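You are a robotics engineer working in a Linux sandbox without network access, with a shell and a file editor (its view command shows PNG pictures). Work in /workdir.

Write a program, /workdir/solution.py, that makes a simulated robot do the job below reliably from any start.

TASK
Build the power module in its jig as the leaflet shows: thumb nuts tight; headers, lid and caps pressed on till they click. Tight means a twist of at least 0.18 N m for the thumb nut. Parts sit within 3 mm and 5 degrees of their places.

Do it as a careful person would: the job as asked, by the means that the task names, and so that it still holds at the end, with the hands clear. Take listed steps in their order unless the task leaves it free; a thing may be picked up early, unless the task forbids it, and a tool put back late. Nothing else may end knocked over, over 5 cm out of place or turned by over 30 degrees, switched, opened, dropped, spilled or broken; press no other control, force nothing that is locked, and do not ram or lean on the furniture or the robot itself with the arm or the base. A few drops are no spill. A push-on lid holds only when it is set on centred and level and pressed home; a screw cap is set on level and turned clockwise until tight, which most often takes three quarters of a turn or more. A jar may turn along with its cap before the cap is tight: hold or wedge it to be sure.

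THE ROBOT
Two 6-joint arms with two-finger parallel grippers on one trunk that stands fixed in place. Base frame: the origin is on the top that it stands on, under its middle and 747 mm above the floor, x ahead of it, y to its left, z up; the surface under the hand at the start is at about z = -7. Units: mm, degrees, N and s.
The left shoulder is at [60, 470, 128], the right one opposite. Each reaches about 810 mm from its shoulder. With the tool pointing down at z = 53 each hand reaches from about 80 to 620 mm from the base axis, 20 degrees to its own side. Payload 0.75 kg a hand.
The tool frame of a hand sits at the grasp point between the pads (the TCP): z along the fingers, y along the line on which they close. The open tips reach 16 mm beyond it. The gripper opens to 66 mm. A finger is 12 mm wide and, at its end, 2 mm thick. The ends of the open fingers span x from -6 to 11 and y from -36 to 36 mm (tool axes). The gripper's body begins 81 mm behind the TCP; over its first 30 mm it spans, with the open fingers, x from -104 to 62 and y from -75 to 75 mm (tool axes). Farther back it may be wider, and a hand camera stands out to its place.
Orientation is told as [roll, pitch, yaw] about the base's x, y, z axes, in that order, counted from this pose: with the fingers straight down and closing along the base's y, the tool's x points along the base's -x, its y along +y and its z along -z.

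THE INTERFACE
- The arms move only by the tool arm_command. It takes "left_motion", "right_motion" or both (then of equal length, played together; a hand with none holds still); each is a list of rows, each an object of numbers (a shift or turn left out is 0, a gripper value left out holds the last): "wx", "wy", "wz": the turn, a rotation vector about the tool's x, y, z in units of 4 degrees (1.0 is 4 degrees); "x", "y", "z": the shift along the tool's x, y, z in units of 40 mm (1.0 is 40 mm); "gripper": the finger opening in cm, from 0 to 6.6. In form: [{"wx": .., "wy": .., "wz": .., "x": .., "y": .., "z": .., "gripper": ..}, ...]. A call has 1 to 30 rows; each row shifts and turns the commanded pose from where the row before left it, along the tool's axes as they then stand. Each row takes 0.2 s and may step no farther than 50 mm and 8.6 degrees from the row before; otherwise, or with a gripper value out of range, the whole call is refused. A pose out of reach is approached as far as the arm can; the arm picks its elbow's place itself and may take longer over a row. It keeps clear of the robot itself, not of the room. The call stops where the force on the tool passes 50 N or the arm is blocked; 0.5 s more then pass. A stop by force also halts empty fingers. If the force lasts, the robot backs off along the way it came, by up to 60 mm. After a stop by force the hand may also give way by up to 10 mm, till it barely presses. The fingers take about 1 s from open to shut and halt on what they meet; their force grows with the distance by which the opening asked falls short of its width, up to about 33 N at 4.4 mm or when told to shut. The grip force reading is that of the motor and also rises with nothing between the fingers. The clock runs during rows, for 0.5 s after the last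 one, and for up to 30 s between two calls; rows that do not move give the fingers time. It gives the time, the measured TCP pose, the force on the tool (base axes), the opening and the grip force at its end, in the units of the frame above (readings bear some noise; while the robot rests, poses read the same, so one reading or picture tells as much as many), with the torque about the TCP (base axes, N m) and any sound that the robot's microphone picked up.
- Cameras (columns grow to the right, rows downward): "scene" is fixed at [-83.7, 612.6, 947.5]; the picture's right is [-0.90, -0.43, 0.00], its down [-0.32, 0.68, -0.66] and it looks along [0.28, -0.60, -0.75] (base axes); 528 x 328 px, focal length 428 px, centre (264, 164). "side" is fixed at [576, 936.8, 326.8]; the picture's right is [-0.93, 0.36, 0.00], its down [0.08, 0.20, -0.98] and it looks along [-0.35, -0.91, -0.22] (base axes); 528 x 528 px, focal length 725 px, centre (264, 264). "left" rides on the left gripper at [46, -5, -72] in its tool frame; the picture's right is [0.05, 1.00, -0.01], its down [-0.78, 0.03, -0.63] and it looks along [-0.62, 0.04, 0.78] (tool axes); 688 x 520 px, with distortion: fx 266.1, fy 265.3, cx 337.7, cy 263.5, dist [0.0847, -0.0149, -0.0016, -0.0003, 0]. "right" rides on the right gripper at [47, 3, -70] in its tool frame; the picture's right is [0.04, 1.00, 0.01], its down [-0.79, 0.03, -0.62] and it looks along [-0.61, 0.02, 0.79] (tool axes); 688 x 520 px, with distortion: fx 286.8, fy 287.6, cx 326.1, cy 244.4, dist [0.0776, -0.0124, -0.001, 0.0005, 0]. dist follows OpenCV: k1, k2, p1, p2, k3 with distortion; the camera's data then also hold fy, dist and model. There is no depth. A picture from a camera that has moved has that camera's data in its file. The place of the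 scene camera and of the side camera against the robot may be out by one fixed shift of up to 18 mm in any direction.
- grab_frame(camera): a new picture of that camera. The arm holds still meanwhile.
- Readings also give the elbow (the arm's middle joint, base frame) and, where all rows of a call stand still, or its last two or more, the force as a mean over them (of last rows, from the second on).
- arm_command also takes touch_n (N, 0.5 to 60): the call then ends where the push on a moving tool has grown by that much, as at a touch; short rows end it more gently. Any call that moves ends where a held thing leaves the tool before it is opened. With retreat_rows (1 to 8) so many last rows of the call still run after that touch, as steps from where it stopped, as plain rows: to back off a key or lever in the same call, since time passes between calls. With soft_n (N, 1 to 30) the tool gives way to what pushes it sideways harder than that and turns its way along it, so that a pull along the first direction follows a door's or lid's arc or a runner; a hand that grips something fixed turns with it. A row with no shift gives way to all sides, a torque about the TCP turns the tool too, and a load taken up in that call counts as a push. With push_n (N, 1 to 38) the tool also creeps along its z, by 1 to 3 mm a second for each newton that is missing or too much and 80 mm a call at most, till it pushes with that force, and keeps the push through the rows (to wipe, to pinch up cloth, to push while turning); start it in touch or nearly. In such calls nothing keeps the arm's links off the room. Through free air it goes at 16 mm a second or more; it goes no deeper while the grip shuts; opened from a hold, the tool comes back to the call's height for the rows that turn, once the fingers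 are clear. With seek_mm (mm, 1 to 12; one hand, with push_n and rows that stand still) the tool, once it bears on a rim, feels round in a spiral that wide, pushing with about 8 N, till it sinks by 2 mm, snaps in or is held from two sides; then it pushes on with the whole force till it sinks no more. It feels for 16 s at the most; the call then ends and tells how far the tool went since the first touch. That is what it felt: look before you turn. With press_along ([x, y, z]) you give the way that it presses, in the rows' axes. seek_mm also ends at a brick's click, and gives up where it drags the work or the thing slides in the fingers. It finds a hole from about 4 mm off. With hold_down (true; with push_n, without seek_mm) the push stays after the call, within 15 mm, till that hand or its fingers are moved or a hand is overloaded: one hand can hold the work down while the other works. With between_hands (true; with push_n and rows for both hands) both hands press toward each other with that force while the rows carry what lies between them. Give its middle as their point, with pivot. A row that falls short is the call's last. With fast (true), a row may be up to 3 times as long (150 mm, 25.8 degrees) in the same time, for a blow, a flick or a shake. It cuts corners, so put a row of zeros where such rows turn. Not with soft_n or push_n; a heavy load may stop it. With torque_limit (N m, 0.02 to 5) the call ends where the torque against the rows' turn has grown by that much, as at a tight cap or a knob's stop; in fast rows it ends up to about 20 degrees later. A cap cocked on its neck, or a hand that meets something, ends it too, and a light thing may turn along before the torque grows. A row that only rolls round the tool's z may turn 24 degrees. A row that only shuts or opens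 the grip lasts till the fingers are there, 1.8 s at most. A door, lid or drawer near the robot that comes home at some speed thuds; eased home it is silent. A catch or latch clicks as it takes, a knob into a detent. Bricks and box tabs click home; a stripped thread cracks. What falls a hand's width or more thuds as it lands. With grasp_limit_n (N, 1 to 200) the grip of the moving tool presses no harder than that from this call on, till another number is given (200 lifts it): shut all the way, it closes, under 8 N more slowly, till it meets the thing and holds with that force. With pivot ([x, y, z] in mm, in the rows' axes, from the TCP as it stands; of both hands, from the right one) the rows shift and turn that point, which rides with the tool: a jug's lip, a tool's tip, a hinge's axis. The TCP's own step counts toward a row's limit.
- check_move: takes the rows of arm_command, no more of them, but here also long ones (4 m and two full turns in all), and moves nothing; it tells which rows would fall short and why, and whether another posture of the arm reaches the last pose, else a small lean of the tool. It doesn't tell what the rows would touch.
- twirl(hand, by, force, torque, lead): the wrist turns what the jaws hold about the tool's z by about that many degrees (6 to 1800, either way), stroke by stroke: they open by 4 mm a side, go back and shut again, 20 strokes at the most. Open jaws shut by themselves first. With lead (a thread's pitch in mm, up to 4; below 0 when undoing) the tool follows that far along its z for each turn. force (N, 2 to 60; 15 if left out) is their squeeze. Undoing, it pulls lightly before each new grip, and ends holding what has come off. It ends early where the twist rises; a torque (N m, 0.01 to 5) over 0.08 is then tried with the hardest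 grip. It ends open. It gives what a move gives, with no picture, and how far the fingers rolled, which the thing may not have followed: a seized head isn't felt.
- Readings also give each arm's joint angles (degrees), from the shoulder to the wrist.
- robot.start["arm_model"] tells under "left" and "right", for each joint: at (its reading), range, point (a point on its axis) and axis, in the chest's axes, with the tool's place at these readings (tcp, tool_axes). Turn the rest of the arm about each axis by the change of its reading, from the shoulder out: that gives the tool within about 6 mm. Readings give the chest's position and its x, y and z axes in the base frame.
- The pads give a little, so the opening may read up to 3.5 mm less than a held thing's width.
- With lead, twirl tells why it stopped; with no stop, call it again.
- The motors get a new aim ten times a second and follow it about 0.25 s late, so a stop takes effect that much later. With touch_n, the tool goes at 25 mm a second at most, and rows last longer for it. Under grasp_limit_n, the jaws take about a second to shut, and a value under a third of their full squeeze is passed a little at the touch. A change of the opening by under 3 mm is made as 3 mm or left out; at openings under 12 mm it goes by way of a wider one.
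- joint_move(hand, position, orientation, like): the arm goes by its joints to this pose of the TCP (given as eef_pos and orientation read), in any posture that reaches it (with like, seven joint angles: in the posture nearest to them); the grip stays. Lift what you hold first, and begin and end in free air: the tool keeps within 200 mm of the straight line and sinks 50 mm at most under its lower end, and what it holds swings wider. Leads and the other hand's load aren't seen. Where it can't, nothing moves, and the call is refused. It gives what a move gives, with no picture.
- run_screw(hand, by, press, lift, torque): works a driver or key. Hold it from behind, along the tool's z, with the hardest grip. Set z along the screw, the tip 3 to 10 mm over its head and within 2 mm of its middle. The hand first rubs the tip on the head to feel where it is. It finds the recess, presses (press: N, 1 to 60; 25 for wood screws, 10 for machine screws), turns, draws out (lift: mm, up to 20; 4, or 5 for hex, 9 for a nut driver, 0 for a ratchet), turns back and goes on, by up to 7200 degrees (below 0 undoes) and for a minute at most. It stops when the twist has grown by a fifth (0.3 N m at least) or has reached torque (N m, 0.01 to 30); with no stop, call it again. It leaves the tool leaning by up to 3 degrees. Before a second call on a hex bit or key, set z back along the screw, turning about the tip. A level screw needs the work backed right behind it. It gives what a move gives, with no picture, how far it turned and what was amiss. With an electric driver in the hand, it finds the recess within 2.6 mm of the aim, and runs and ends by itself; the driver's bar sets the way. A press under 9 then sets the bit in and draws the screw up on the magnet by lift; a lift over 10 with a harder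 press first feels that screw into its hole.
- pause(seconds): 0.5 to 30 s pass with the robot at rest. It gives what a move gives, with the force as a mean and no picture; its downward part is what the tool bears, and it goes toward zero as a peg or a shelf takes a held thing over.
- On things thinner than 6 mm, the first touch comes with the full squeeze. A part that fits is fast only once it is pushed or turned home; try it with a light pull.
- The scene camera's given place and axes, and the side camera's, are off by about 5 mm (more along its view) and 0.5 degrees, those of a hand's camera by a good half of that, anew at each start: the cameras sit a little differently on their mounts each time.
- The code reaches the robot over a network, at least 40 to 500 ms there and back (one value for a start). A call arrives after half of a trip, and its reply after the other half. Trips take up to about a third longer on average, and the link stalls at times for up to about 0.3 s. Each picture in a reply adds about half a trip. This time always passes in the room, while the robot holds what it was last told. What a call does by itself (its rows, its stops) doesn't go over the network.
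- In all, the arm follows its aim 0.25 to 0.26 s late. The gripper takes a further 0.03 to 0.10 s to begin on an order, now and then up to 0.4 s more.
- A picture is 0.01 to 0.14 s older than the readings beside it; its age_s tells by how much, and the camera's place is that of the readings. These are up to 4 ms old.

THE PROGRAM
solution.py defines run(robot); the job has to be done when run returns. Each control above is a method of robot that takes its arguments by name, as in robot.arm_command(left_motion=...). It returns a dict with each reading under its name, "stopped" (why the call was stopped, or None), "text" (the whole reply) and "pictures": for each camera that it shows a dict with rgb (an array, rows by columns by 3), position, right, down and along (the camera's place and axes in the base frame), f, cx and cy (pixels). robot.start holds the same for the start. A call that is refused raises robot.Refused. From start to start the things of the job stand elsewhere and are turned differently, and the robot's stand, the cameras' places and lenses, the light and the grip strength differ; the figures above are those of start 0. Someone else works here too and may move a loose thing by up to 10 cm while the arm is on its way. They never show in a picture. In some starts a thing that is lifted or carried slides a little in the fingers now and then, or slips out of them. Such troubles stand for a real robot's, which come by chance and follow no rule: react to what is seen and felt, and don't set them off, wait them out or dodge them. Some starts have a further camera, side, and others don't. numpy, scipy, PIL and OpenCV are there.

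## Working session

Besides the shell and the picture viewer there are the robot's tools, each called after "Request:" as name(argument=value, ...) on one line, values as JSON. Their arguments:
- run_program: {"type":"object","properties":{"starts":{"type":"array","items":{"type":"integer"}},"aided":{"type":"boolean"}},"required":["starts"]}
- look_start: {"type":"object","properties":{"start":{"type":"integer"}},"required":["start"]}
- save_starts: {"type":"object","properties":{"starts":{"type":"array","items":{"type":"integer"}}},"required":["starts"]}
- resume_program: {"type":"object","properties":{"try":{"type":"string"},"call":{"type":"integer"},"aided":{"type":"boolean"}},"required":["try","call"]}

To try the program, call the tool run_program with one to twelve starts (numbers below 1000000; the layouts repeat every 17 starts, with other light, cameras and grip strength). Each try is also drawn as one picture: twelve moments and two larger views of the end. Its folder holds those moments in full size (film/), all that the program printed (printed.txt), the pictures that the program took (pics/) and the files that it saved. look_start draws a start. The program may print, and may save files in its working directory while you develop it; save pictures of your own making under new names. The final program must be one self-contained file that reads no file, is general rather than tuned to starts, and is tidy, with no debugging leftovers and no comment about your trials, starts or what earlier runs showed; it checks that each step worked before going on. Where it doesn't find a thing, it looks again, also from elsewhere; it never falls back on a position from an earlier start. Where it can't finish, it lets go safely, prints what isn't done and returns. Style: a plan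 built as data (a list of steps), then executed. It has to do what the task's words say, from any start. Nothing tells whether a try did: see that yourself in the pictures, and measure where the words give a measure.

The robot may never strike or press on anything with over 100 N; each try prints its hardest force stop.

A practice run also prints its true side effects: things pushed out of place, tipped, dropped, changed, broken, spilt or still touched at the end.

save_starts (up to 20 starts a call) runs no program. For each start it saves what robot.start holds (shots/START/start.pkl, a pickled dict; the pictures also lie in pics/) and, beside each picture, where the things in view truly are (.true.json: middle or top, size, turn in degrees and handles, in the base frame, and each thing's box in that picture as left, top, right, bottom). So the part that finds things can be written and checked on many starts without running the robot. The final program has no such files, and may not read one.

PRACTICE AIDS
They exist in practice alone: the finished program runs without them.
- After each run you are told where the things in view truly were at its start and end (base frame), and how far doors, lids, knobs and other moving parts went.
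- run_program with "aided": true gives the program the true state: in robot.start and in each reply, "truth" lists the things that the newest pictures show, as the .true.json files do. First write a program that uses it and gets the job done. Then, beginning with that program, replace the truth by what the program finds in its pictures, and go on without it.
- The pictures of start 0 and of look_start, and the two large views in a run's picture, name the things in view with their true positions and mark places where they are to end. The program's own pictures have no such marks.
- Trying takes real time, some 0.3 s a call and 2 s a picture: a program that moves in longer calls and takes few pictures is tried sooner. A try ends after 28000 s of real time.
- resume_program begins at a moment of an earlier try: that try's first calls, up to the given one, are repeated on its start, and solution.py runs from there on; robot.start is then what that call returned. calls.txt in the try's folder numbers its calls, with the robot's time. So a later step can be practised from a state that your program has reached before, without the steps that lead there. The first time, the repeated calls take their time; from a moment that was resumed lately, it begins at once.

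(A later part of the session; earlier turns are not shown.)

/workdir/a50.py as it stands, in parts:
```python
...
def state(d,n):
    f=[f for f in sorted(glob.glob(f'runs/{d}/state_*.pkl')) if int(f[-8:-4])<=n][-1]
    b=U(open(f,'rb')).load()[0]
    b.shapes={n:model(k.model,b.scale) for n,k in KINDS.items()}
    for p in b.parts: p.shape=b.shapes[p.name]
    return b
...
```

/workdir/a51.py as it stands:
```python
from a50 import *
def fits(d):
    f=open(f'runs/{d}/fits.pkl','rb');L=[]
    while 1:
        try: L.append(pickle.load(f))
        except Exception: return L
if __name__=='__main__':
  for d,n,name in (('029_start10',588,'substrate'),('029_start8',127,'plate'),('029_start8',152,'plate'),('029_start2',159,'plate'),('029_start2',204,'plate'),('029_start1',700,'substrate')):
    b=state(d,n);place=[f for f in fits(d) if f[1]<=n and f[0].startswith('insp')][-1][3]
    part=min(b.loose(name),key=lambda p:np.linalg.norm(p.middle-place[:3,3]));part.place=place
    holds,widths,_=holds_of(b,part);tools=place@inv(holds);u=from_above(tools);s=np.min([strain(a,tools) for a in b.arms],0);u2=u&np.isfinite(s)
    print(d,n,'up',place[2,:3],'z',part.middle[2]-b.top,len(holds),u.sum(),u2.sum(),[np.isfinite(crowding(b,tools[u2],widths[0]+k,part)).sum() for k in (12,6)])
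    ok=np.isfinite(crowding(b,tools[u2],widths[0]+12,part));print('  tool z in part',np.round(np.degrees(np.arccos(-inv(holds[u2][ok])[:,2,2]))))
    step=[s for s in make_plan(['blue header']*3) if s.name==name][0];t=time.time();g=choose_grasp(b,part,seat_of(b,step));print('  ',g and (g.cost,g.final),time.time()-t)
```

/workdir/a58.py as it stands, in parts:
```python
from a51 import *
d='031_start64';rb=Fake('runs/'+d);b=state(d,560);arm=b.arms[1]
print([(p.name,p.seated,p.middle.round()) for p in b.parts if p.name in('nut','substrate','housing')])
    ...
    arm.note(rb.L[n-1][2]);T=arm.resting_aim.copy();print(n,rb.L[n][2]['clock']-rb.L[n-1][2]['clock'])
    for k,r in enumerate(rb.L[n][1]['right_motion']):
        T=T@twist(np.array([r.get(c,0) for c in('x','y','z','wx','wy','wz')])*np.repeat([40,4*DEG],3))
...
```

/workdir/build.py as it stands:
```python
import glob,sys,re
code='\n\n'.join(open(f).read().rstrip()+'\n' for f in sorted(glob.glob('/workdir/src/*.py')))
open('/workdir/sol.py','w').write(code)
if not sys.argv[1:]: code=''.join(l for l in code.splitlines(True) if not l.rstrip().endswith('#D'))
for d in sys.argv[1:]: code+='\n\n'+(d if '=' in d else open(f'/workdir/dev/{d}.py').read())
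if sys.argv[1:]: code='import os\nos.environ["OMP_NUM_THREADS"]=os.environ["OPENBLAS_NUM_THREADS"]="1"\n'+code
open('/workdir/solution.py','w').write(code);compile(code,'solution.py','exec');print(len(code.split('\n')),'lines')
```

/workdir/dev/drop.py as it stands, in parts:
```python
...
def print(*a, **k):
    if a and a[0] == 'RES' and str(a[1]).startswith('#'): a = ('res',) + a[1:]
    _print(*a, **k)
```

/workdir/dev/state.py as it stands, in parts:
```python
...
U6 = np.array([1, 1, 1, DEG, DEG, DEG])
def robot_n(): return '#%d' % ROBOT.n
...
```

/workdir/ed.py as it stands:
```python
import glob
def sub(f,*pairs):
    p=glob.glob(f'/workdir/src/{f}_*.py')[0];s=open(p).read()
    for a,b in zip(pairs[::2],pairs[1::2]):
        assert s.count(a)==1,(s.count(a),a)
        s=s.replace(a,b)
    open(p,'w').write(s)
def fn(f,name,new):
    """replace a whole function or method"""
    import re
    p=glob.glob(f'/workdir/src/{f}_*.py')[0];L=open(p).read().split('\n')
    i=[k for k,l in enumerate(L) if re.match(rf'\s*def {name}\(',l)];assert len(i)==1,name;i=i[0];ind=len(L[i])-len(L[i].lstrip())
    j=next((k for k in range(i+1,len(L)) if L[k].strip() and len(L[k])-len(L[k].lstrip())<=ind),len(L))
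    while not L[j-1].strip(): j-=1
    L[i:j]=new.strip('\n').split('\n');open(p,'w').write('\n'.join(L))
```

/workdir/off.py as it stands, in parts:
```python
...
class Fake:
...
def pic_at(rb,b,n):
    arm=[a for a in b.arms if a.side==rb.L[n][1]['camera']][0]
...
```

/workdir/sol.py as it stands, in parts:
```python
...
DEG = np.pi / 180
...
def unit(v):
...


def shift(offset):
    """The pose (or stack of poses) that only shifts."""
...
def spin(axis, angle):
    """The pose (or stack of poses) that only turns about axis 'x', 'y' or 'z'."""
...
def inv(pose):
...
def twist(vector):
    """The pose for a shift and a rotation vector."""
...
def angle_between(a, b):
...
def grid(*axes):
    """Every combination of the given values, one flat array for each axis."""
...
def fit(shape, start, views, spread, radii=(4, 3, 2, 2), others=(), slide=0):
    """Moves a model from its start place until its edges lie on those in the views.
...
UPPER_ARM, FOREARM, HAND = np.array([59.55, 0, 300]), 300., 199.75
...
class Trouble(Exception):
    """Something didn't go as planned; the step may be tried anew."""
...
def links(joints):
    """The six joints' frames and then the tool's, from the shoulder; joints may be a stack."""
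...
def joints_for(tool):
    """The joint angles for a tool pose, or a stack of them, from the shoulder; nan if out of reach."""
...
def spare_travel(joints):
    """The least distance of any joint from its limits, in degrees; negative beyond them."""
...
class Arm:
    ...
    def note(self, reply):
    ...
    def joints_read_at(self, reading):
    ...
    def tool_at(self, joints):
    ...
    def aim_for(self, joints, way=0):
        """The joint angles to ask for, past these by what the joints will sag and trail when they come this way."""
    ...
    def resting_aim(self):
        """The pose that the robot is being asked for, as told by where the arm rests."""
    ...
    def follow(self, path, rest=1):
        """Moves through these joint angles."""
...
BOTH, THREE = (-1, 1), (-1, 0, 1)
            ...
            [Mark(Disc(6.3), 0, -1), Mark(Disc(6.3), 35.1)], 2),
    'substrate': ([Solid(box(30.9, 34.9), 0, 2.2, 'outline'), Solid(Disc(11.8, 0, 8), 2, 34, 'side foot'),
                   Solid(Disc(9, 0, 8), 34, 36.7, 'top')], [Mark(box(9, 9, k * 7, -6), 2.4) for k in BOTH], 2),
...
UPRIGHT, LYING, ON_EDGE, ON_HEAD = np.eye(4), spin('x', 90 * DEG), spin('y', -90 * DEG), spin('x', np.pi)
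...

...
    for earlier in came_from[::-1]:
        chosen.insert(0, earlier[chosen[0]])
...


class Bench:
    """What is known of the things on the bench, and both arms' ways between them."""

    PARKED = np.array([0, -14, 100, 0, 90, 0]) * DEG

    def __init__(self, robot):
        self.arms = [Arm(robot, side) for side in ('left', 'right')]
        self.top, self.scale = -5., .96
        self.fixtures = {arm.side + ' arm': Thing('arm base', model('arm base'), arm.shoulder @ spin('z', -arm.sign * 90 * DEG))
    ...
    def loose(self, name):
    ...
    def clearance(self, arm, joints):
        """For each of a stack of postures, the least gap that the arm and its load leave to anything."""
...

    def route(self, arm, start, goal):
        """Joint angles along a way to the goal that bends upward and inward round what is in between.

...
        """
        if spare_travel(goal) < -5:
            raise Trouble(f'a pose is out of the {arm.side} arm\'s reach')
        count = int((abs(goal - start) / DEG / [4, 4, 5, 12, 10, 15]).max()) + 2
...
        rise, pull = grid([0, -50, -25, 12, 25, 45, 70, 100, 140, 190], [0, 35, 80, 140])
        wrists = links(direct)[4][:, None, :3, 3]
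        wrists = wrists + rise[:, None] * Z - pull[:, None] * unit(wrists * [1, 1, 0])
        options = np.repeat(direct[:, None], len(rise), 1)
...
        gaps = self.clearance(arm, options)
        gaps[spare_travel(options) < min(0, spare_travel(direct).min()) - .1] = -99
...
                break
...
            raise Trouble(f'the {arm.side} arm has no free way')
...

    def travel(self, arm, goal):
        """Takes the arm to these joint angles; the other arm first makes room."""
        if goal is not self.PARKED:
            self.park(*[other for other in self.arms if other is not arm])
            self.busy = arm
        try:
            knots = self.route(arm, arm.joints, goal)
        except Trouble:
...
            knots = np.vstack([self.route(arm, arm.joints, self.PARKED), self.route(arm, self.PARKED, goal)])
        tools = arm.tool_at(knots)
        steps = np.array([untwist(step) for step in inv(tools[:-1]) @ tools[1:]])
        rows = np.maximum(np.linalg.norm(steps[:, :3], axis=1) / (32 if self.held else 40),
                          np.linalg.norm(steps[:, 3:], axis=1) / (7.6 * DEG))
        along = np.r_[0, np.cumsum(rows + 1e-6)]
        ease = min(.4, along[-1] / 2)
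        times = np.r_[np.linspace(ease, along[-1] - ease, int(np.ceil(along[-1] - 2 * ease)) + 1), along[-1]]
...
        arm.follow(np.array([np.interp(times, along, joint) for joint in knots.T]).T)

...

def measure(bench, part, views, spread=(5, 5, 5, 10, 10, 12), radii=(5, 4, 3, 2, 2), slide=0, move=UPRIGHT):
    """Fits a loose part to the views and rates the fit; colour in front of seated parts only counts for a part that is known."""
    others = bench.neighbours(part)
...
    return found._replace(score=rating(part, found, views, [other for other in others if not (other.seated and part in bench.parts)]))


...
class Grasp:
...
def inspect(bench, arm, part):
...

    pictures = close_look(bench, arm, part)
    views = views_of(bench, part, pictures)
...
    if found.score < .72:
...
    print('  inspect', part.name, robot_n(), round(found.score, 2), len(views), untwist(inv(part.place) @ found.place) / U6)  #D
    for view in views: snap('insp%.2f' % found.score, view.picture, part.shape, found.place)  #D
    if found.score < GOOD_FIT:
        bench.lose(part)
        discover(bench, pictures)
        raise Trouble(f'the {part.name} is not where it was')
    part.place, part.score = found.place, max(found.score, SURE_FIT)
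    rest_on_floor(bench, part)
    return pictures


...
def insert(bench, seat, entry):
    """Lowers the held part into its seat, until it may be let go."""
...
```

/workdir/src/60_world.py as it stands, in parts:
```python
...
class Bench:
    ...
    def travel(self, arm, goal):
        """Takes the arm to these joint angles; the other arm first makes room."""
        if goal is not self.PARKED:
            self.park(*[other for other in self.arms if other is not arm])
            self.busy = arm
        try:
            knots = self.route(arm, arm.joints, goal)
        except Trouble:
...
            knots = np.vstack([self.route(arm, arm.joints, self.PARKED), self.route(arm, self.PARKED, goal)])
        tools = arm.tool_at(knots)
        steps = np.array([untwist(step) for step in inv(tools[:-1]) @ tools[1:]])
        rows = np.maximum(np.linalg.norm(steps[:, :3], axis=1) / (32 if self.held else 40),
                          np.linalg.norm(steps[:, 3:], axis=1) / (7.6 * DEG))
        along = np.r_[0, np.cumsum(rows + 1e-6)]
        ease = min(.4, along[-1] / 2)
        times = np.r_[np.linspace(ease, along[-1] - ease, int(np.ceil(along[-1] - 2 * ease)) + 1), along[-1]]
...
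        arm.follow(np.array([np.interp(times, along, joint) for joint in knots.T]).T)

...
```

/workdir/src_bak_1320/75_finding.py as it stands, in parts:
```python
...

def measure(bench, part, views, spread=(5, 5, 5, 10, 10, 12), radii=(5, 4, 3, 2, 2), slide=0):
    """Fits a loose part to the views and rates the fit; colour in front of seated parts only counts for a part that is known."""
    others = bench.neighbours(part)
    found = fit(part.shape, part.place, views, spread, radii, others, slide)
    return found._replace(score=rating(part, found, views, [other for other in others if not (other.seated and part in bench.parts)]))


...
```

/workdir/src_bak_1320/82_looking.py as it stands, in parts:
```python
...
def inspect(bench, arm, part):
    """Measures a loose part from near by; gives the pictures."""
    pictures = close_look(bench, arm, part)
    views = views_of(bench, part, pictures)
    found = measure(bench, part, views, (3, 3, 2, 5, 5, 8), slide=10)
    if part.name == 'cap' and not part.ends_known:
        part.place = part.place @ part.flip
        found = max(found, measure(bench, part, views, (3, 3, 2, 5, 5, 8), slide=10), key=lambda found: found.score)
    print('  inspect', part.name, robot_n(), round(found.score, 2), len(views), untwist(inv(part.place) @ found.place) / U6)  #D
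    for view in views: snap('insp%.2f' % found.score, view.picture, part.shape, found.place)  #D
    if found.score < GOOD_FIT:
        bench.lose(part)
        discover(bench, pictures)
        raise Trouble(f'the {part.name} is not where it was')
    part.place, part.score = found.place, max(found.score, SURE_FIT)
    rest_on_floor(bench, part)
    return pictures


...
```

View /workdir/v/m.png

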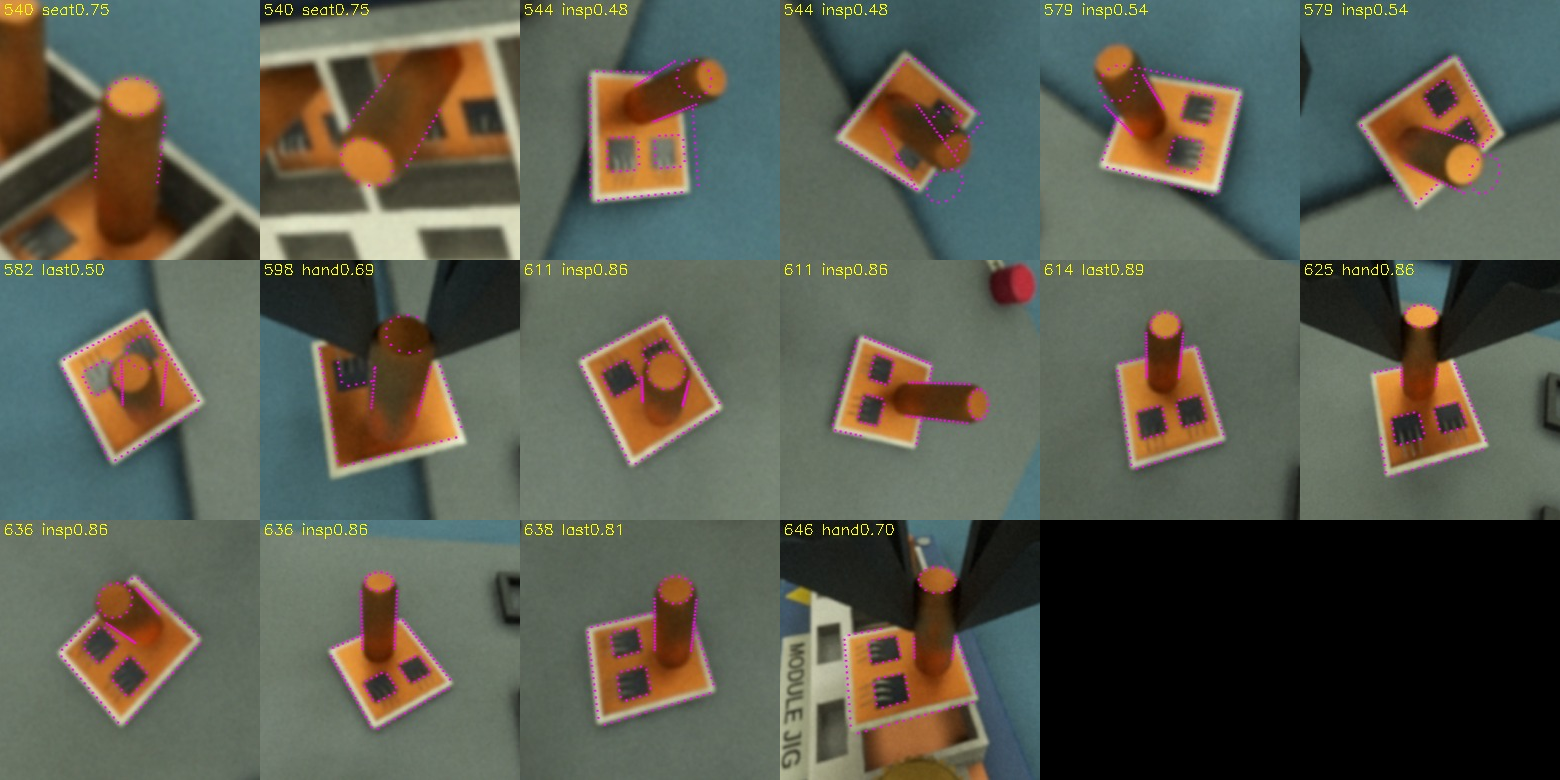

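```bash
cd /workdir && cp -r src src_bak_1320 && cat > /tmp/e1.py <<'E'
from ed import *
fn(60,'route','''
    def route(self, arm, start, goal):
        """Joint angles along a way to the goal that bends upward and inward round what is in between.

        Each stage of the direct way has a choice of postures. The legs between those of the cheapest
        chain are then checked as well, and made dearer where they pass nearer to something.
        """
        if spare_travel(goal) < -5:
            raise Trouble(f'a pose is out of the {arm.side} arm\\'s reach')
        count = int((abs(goal - start) / DEG / [4, 4, 5, 12, 10, 15]).max()) + 2
        stages = np.r_[0, np.arange(count), count - 1]
        direct = np.linspace(start, goal, count)[stages]
        rise, pull = grid([0, -50, -25, 12, 25, 45, 70, 100, 140, 190], [0, 35, 80, 140])
        wrists = links(direct)[4][:, None, :3, 3]
        wrists = wrists + rise[:, None] * Z - pull[:, None] * unit(wrists * [1, 1, 0])
        options = np.repeat(direct[:, None], len(rise), 1)
        options[:, 1:, :3] = joints_for(shift(wrists + HAND * Z))[:, 1:, :3]
        gaps = self.clearance(arm, options)
        gaps[spare_travel(options) < min(0, spare_travel(direct).min()) - .1] = -99
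        wanted = np.minimum(gaps[0, 0] + 14 * stages, gaps[-1, 0] + 14 * stages[::-1]).clip(16 if count > 2 else 0, 28)
        costs = 30 * np.maximum(wanted[:, None] - gaps, 0) ** 2 + (12 if self.held else 2) * rise + 4 * pull
        legs = (rise[:, None] - rise) ** 2 + (pull[:, None] - pull) ** 2 + costs[1:, None]
        leg_gaps = {}
        for _ in range(80):
            chain = cheapest_chain(legs)
            if all(leg in leg_gaps for leg in chain):
                break
            stage, first, second = new = tuple(np.transpose([leg for leg in chain if leg not in leg_gaps]))
            between = self.clearance(arm, np.linspace(options[stage, first], options[stage + 1, second], 7)[1:-1]).min(0)
            at_ends = np.min([wanted[stage], wanted[stage + 1], gaps[stage, first], gaps[stage + 1, second]], 0)
            legs[new] += 200 * np.maximum(at_ends - between - 2, 0) ** 2
            leg_gaps.update(zip(zip(*new), np.minimum(between, gaps[stage + 1, second])))
        needed = np.minimum(np.minimum(wanted - 12, 6), gaps[0, 0] - 1 + 5 * stages)
        if any(leg_gaps[leg] < needed[leg[0]:leg[0] + 2].min() for leg in chain):
            raise Trouble(f'the {arm.side} arm has no free way')
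        return np.array([start] + [options[stage + 1, second] for stage, _, second in chain])
''')
sub(60,'''class Bench:''','''def cheapest_chain(legs):
    """The legs (stage, from, to) that lead from choice 0 back to choice 0 at the least sum of these costs."""
    total, came_from = np.where(np.arange(legs.shape[1]) > 0, np.inf, 0), []
    for costs in legs:
        came_from.append((total[:, None] + costs).argmin(0))
        total = (total[:, None] + costs).min(0)
    chosen = [0]
    for earlier in came_from[::-1]:
        chosen.insert(0, earlier[chosen[0]])
    return list(zip(range(len(legs)), chosen, chosen[1:]))


class Bench:''','''        arm.follow(np.array([np.interp(times, along, joint) for joint in knots.T]).T)''',
'''        g = self.clearance(arm, np.array([np.interp(np.linspace(0, along[-1], 3 + int(4 * along[-1])), along, joint) for joint in knots.T]).T)  #D
        if g.min() < min(9, g[0] - 1, g[-1] - 1): print('RES narrow', robot_n(), g[0].round(1), g.min().round(1), g[-1].round(1))  #D
        arm.follow(np.array([np.interp(times, along, joint) for joint in knots.T]).T)''',
'''        except Trouble:
            knots = np.vstack''','''        except Trouble:
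            print('  by way of park', robot_n())  #D
            knots = np.vstack''')
sub(75,'''radii=(5, 4, 3, 2, 2), slide=0):
    """Fits a loose''','''radii=(5, 4, 3, 2, 2), slide=0, move=UPRIGHT):
    """Fits a loose''','found = fit(part.shape, part.place, views, spread, radii, others, slide)','found = fit(part.shape, part.place @ move, views, spread, radii, others, slide)')
sub(82,'''    """Measures a loose part from near by; gives the pictures."""
''','''    """Measures a loose part from near by, also as if it leant on something; gives the pictures."""
    def best_fit(moves):
        return max((measure(bench, part, views, (3, 3, 2, 5, 5, 8), slide=10, move=move) for move in moves), key=lambda found: found.score)

''','''    found = measure(bench, part, views, (3, 3, 2, 5, 5, 8), slide=10)
    if part.name == 'cap' and not part.ends_known:
        part.place = part.place @ part.flip
        found = max(found, measure(bench, part, views, (3, 3, 2, 5, 5, 8), slide=10), key=lambda found: found.score)
''','''    ends = [UPRIGHT, part.flip] if part.name == 'cap' and not part.ends_known else [UPRIGHT]
    found = best_fit(ends)
    if found.score < .72:
        found = best_fit([end @ spin('x', 9 * a * DEG) @ spin('y', 9 * b * DEG) for end in ends for a in THREE for b in THREE])
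''')
E
python3 /tmp/e1.py && python3 build.py log state main "DEV.update(tries=11)" && cat > a59.py <<'E'
from a51 import *
import sol
sol.robot_n=lambda:'';sol.snap=lambda*a,**k:0;sol.U6=U6
d='031_start64';rb=Fake('runs/'+d);b=state(d,560);arm=b.arms[1]
part=b.loose('substrate')[0];p0=part.place.copy()
for hi in (544,579):
    P=[pic_at(rb,b,n) for n in [k for k in rb.png if k<=hi][-2:]];sol.close_look=lambda*a:P;part.place=p0
    t=time.time();inspect(b,arm,part);print(part.middle,angle_between(part.place[:3,2],Z)/DEG,time.time()-t)
for n,ins in ((591,582),(621,614)):
    place=[f[3] for f in fits(d) if f[1]==ins][0]
    arm.note(rb.L[n-2][2]);b.held=Grasp(part,arm,inv(arm.tool)@place,12,place,place,True,0)
    arm.note(rb.L[n-1][2]);T=arm.resting_aim.copy()
    for r in rb.L[n][1]['right_motion']: T=T@twist(np.array([r.get(c,0) for c in('x','y','z','wx','wy','wz')])*np.repeat([40,4*DEG],3))
    J=arm.joints_read_at(T);J=2*J-arm.aim_for(J)
    t=time.time();K=b.route(arm,arm.joints,J);print('time',time.time()-t)
    print(' '.join(str(v) for v in arm.tool_at(K)[:,:3,3].round().astype(int)));print(b.clearance(arm,np.linspace(K[:-1],K[1:],12)).min(0).round())
E
python3 a59.py
```

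```text
2322 lines
  inspect substrate  0.81 2 [-0.77 -0.58 -0.41 -3.21 13.48  0.41]
[ 272.92 -311.65   15.73] 15.861320344256232 0.23399662971496582
  inspect substrate  0.91 2 [-0.61  0.05  0.07 -2.84 13.99  0.47]
[ 273.5  -311.82   15.92] 16.365469064050664 0.21782517433166504Traceback (most recent call last):
  File "/workdir/a59.py", line 15, in <module>
    t=time.time();K=b.route(arm,arm.joints,J);print('time',time.time()-t)
                    ~~~~~~~^^^^^^^^^^^^^^^^^^
  File "/workdir/sol.py", line 946, in route
    raise Trouble(f'the {arm.side} arm has no free way')
sol.Trouble: the right arm has no free way
```

```bash
cd /workdir && sed -i 's/^        needed = np.minimum(np.minimum(wanted - 12, 6)/        if DBG: print(_, [(int(rise[l[2]]), int(pull[l[2]]), int(leg_gaps[l]), int(wanted[l[0]+1])) for l in chain])\n&/; s/^DEG = /DBG=1\nDEG = /' sol.py && python3 a59.py 2>&1 | tail -9 | cut -c1-700
```

```text
[ 273.5  -311.82   15.92] 16.365469064050664 0.22014331817626953
2 [(0, 0, 33, 28), (0, 0, 34, 28), (0, 0, 37, 28), (0, 0, 38, 28), (-25, 0, 28, 28), (-25, 0, 28, 28), (-25, 0, 31, 28), (-25, 0, 32, 28), (-25, 0, 33, 28), (-25, 0, 32, 28), (-25, 0, 32, 28), (-25, 0, 32, 28), (0, 0, 35, 28), (25, 0, 33, 28), (45, 0, 31, 28), (45, 0, 37, 28), (45, 0, 33, 21), (25, 0, 13, 16), (0, 0, 2, 16)]
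Traceback (most recent call last):
  File "/workdir/a59.py", line 15, in <module>
    t=time.time();K=b.route(arm,arm.joints,J);print('time',time.time()-t)
                    ~~~~~~~^^^^^^^^^^^^^^^^^^
  File "/workdir/sol.py", line 948, in route
    raise Trouble(f'the {arm.side} arm has no free way')
sol.Trouble: the right arm has no free way
```

```bash
cd /workdir && cat > /tmp/e1.py <<'E'
from ed import *
sub(60,'''        needed = np.minimum(np.minimum(wanted - 12, 6), gaps[0, 0] - 1 + 5 * stages)
''','''        needed = np.minimum(gaps[0, 0] + 5 * stages, gaps[-1, 0] + 5 * stages[::-1]).clip(max=8) - 3
''','''        rows = np.maximum(np.linalg.norm(steps[:, :3], axis=1) / (32 if self.held else 40),
                          np.linalg.norm(steps[:, 3:], axis=1) / (7.6 * DEG))
''','''        gaps = self.clearance(arm, knots)
        pace = np.clip(1.4 * np.minimum(gaps[:-1], gaps[1:]), 16, 32 if self.held else 40)
        rows = np.maximum(np.linalg.norm(steps[:, :3], axis=1) / pace, np.linalg.norm(steps[:, 3:], axis=1) / (7.6 * DEG))
''','"""Takes the arm to these joint angles; the other arm first makes room."""','"""Takes the arm to these joint angles, slower where it is near to things; the other arm first makes room."""')
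E
python3 /tmp/e1.py && python3 build.py log state main "DEV.update(tries=11)" && python3 a59.py 2>&1 | tail -6 | cut -c1-420
cat > a60.py <<'E'
"""plans routes between the logged ends of long moves, with the empty hand"""
from a51 import *
for d in sys.argv[1:]:
    rb=Fake('runs/'+d);S=sorted(int(f[-8:-4]) for f in glob.glob(f'runs/{d}/state_*.pkl'));T=[];bad=0;low=[]
    for n in range(S[0]+2,len(rb.L)):
        name,kw,r=rb.L[n]
        side=[s for s in('left','right') if len(kw.get(s+'_motion',[]))>7]
        if not side or 'left_eef_pos' not in r: continue
        b=state(d,n);arm=b.arms[side[0]=='right']
        arm.note(r);goal=arm.joints;arm.note([q for _,_,q in rb.L[:n] if 'left_eef_pos' in q][-1])
        if arm.opening<60: continue
        t=time.time()
        try:
            K=b.route(arm,arm.joints,goal);T.append(time.time()-t);g=b.clearance(arm,np.linspace(K[:-1],K[1:],12));low.append(g.min()-min(g[0,0],g[-1,-1],16))
        except Trouble as e: bad+=1;print(n,e,b.clearance(arm,np.array([arm.joints,goal])))
    print(d,len(T),'bad',bad,'time',np.mean(T).round(2),np.max(T).round(2),'worst',np.sort(low)[:3])
E
python3 a60.py 031_start64 031_start68 031_start62
```

```text
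2323 lines
  File "/workdir/a59.py", line 15, in <module>
    t=time.time();K=b.route(arm,arm.joints,J);print('time',time.time()-t)
                    ~~~~~~~^^^^^^^^^^^^^^^^^^
  File "/workdir/sol.py", line 946, in route
    raise Trouble(f'the {arm.side} arm has no free way')
sol.Trouble: the right arm has no free way
031_start64 123 bad 0 time 0.02 0.06 worst [-1.55  0.    0.  ]
031_start68 100 bad 0 time 0.02 0.05 worst [-2.8  0.   0. ]
031_start62 93 bad 0 time 0.03 0.1 worst [-2.06 -0.81  0.  ]
```

```bash
cd /workdir && sed -i 's/^        needed = np.minimum(gaps/        if DBG: print(_, [(int(rise[l[2]]), int(pull[l[2]]), int(leg_gaps[l])) for l in chain][-5:], self.clearance(arm, np.linspace(options[-2, chain[-1][1]], goal, 7)), apply(inv(self.fixtures["jig"].place) @ arm.tool_at(goal) @ self.held.hold, 0 * Z))\n&/; s/^DEG = /DBG=1\nDEG = /' sol.py && sed -i 's/for n,ins in ((591,582),(621,614))/for n,ins in ((621,614),(591,582))/' a59.py && python3 a59.py 2>&1 | tail -n +5 | cut -c1-520
```

```text
2 [(45, 0, 32), (45, 0, 30), (45, 0, 29), (25, 0, 11), (0, 0, 2)] [11.73  7.25  2.92  3.47  6.51  9.28  6.75] [33.7   3.52 51.5 ]
Traceback (most recent call last):
  File "/workdir/a59.py", line 15, in <module>
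    t=time.time();K=b.route(arm,arm.joints,J);print('time',time.time()-t)
                    ~~~~~~~^^^^^^^^^^^^^^^^^^
  File "/workdir/sol.py", line 948, in route
    raise Trouble(f'the {arm.side} arm has no free way')
sol.Trouble: the right arm has no free way
```

```bash
cd /workdir && cat > /tmp/e1.py <<'E'
from ed import *
sub(60,'np.minimum(gaps[0, 0] + 5 * stages, gaps[-1, 0] + 5 * stages[::-1]).clip(max=8) - 3','np.minimum(min(gaps[0, 0], 3) + 5 * stages, min(gaps[-1, 0], 3) + 5 * stages[::-1]).clip(max=8) - 3')
E
python3 /tmp/e1.py && python3 build.py log state main "DEV.update(tries=11)" && python3 a59.py 2>&1 | tail -6 | cut -c1-420
```

```text
2323 lines
time 0.08898186683654785
[ 248 -159   81] [ 248 -159   81] [ 253 -144   84] [ 257 -128   86] [ 261 -112   88] [264 -97  89] [267 -81  90] [272 -60 103] [277 -39 117] [282 -13 139] [281   1 138] [280  15 137] [278  28 136] [275  41 135] [271  54 133] [266  66 131] [257  64 108] [253  48  83]
[37. 37. 38. 38. 38. 38. 38. 32. 26. 36. 35. 34. 33. 31. 29. 12.  2.]
time 0.07747268676757812
[ 278 -311   78] [ 278 -311   78] [ 290 -292   84] [ 301 -273   89] [ 309 -252   94] [ 304 -240   73] [ 310 -218   77] [ 315 -196   79] [ 317 -174   81] [ 318 -151   82] [ 317 -128   82] [ 314 -105   82] [309 -83  81] [310 -50 103] [309 -16 127] [304  16 145] [290  37 142] [275  57 138] [253  63 112] [247  49  87]
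[34. 34. 37. 38. 28. 28. 31. 32. 33. 33. 33. 32. 32. 33. 32. 37. 33. 13.  3.]
```

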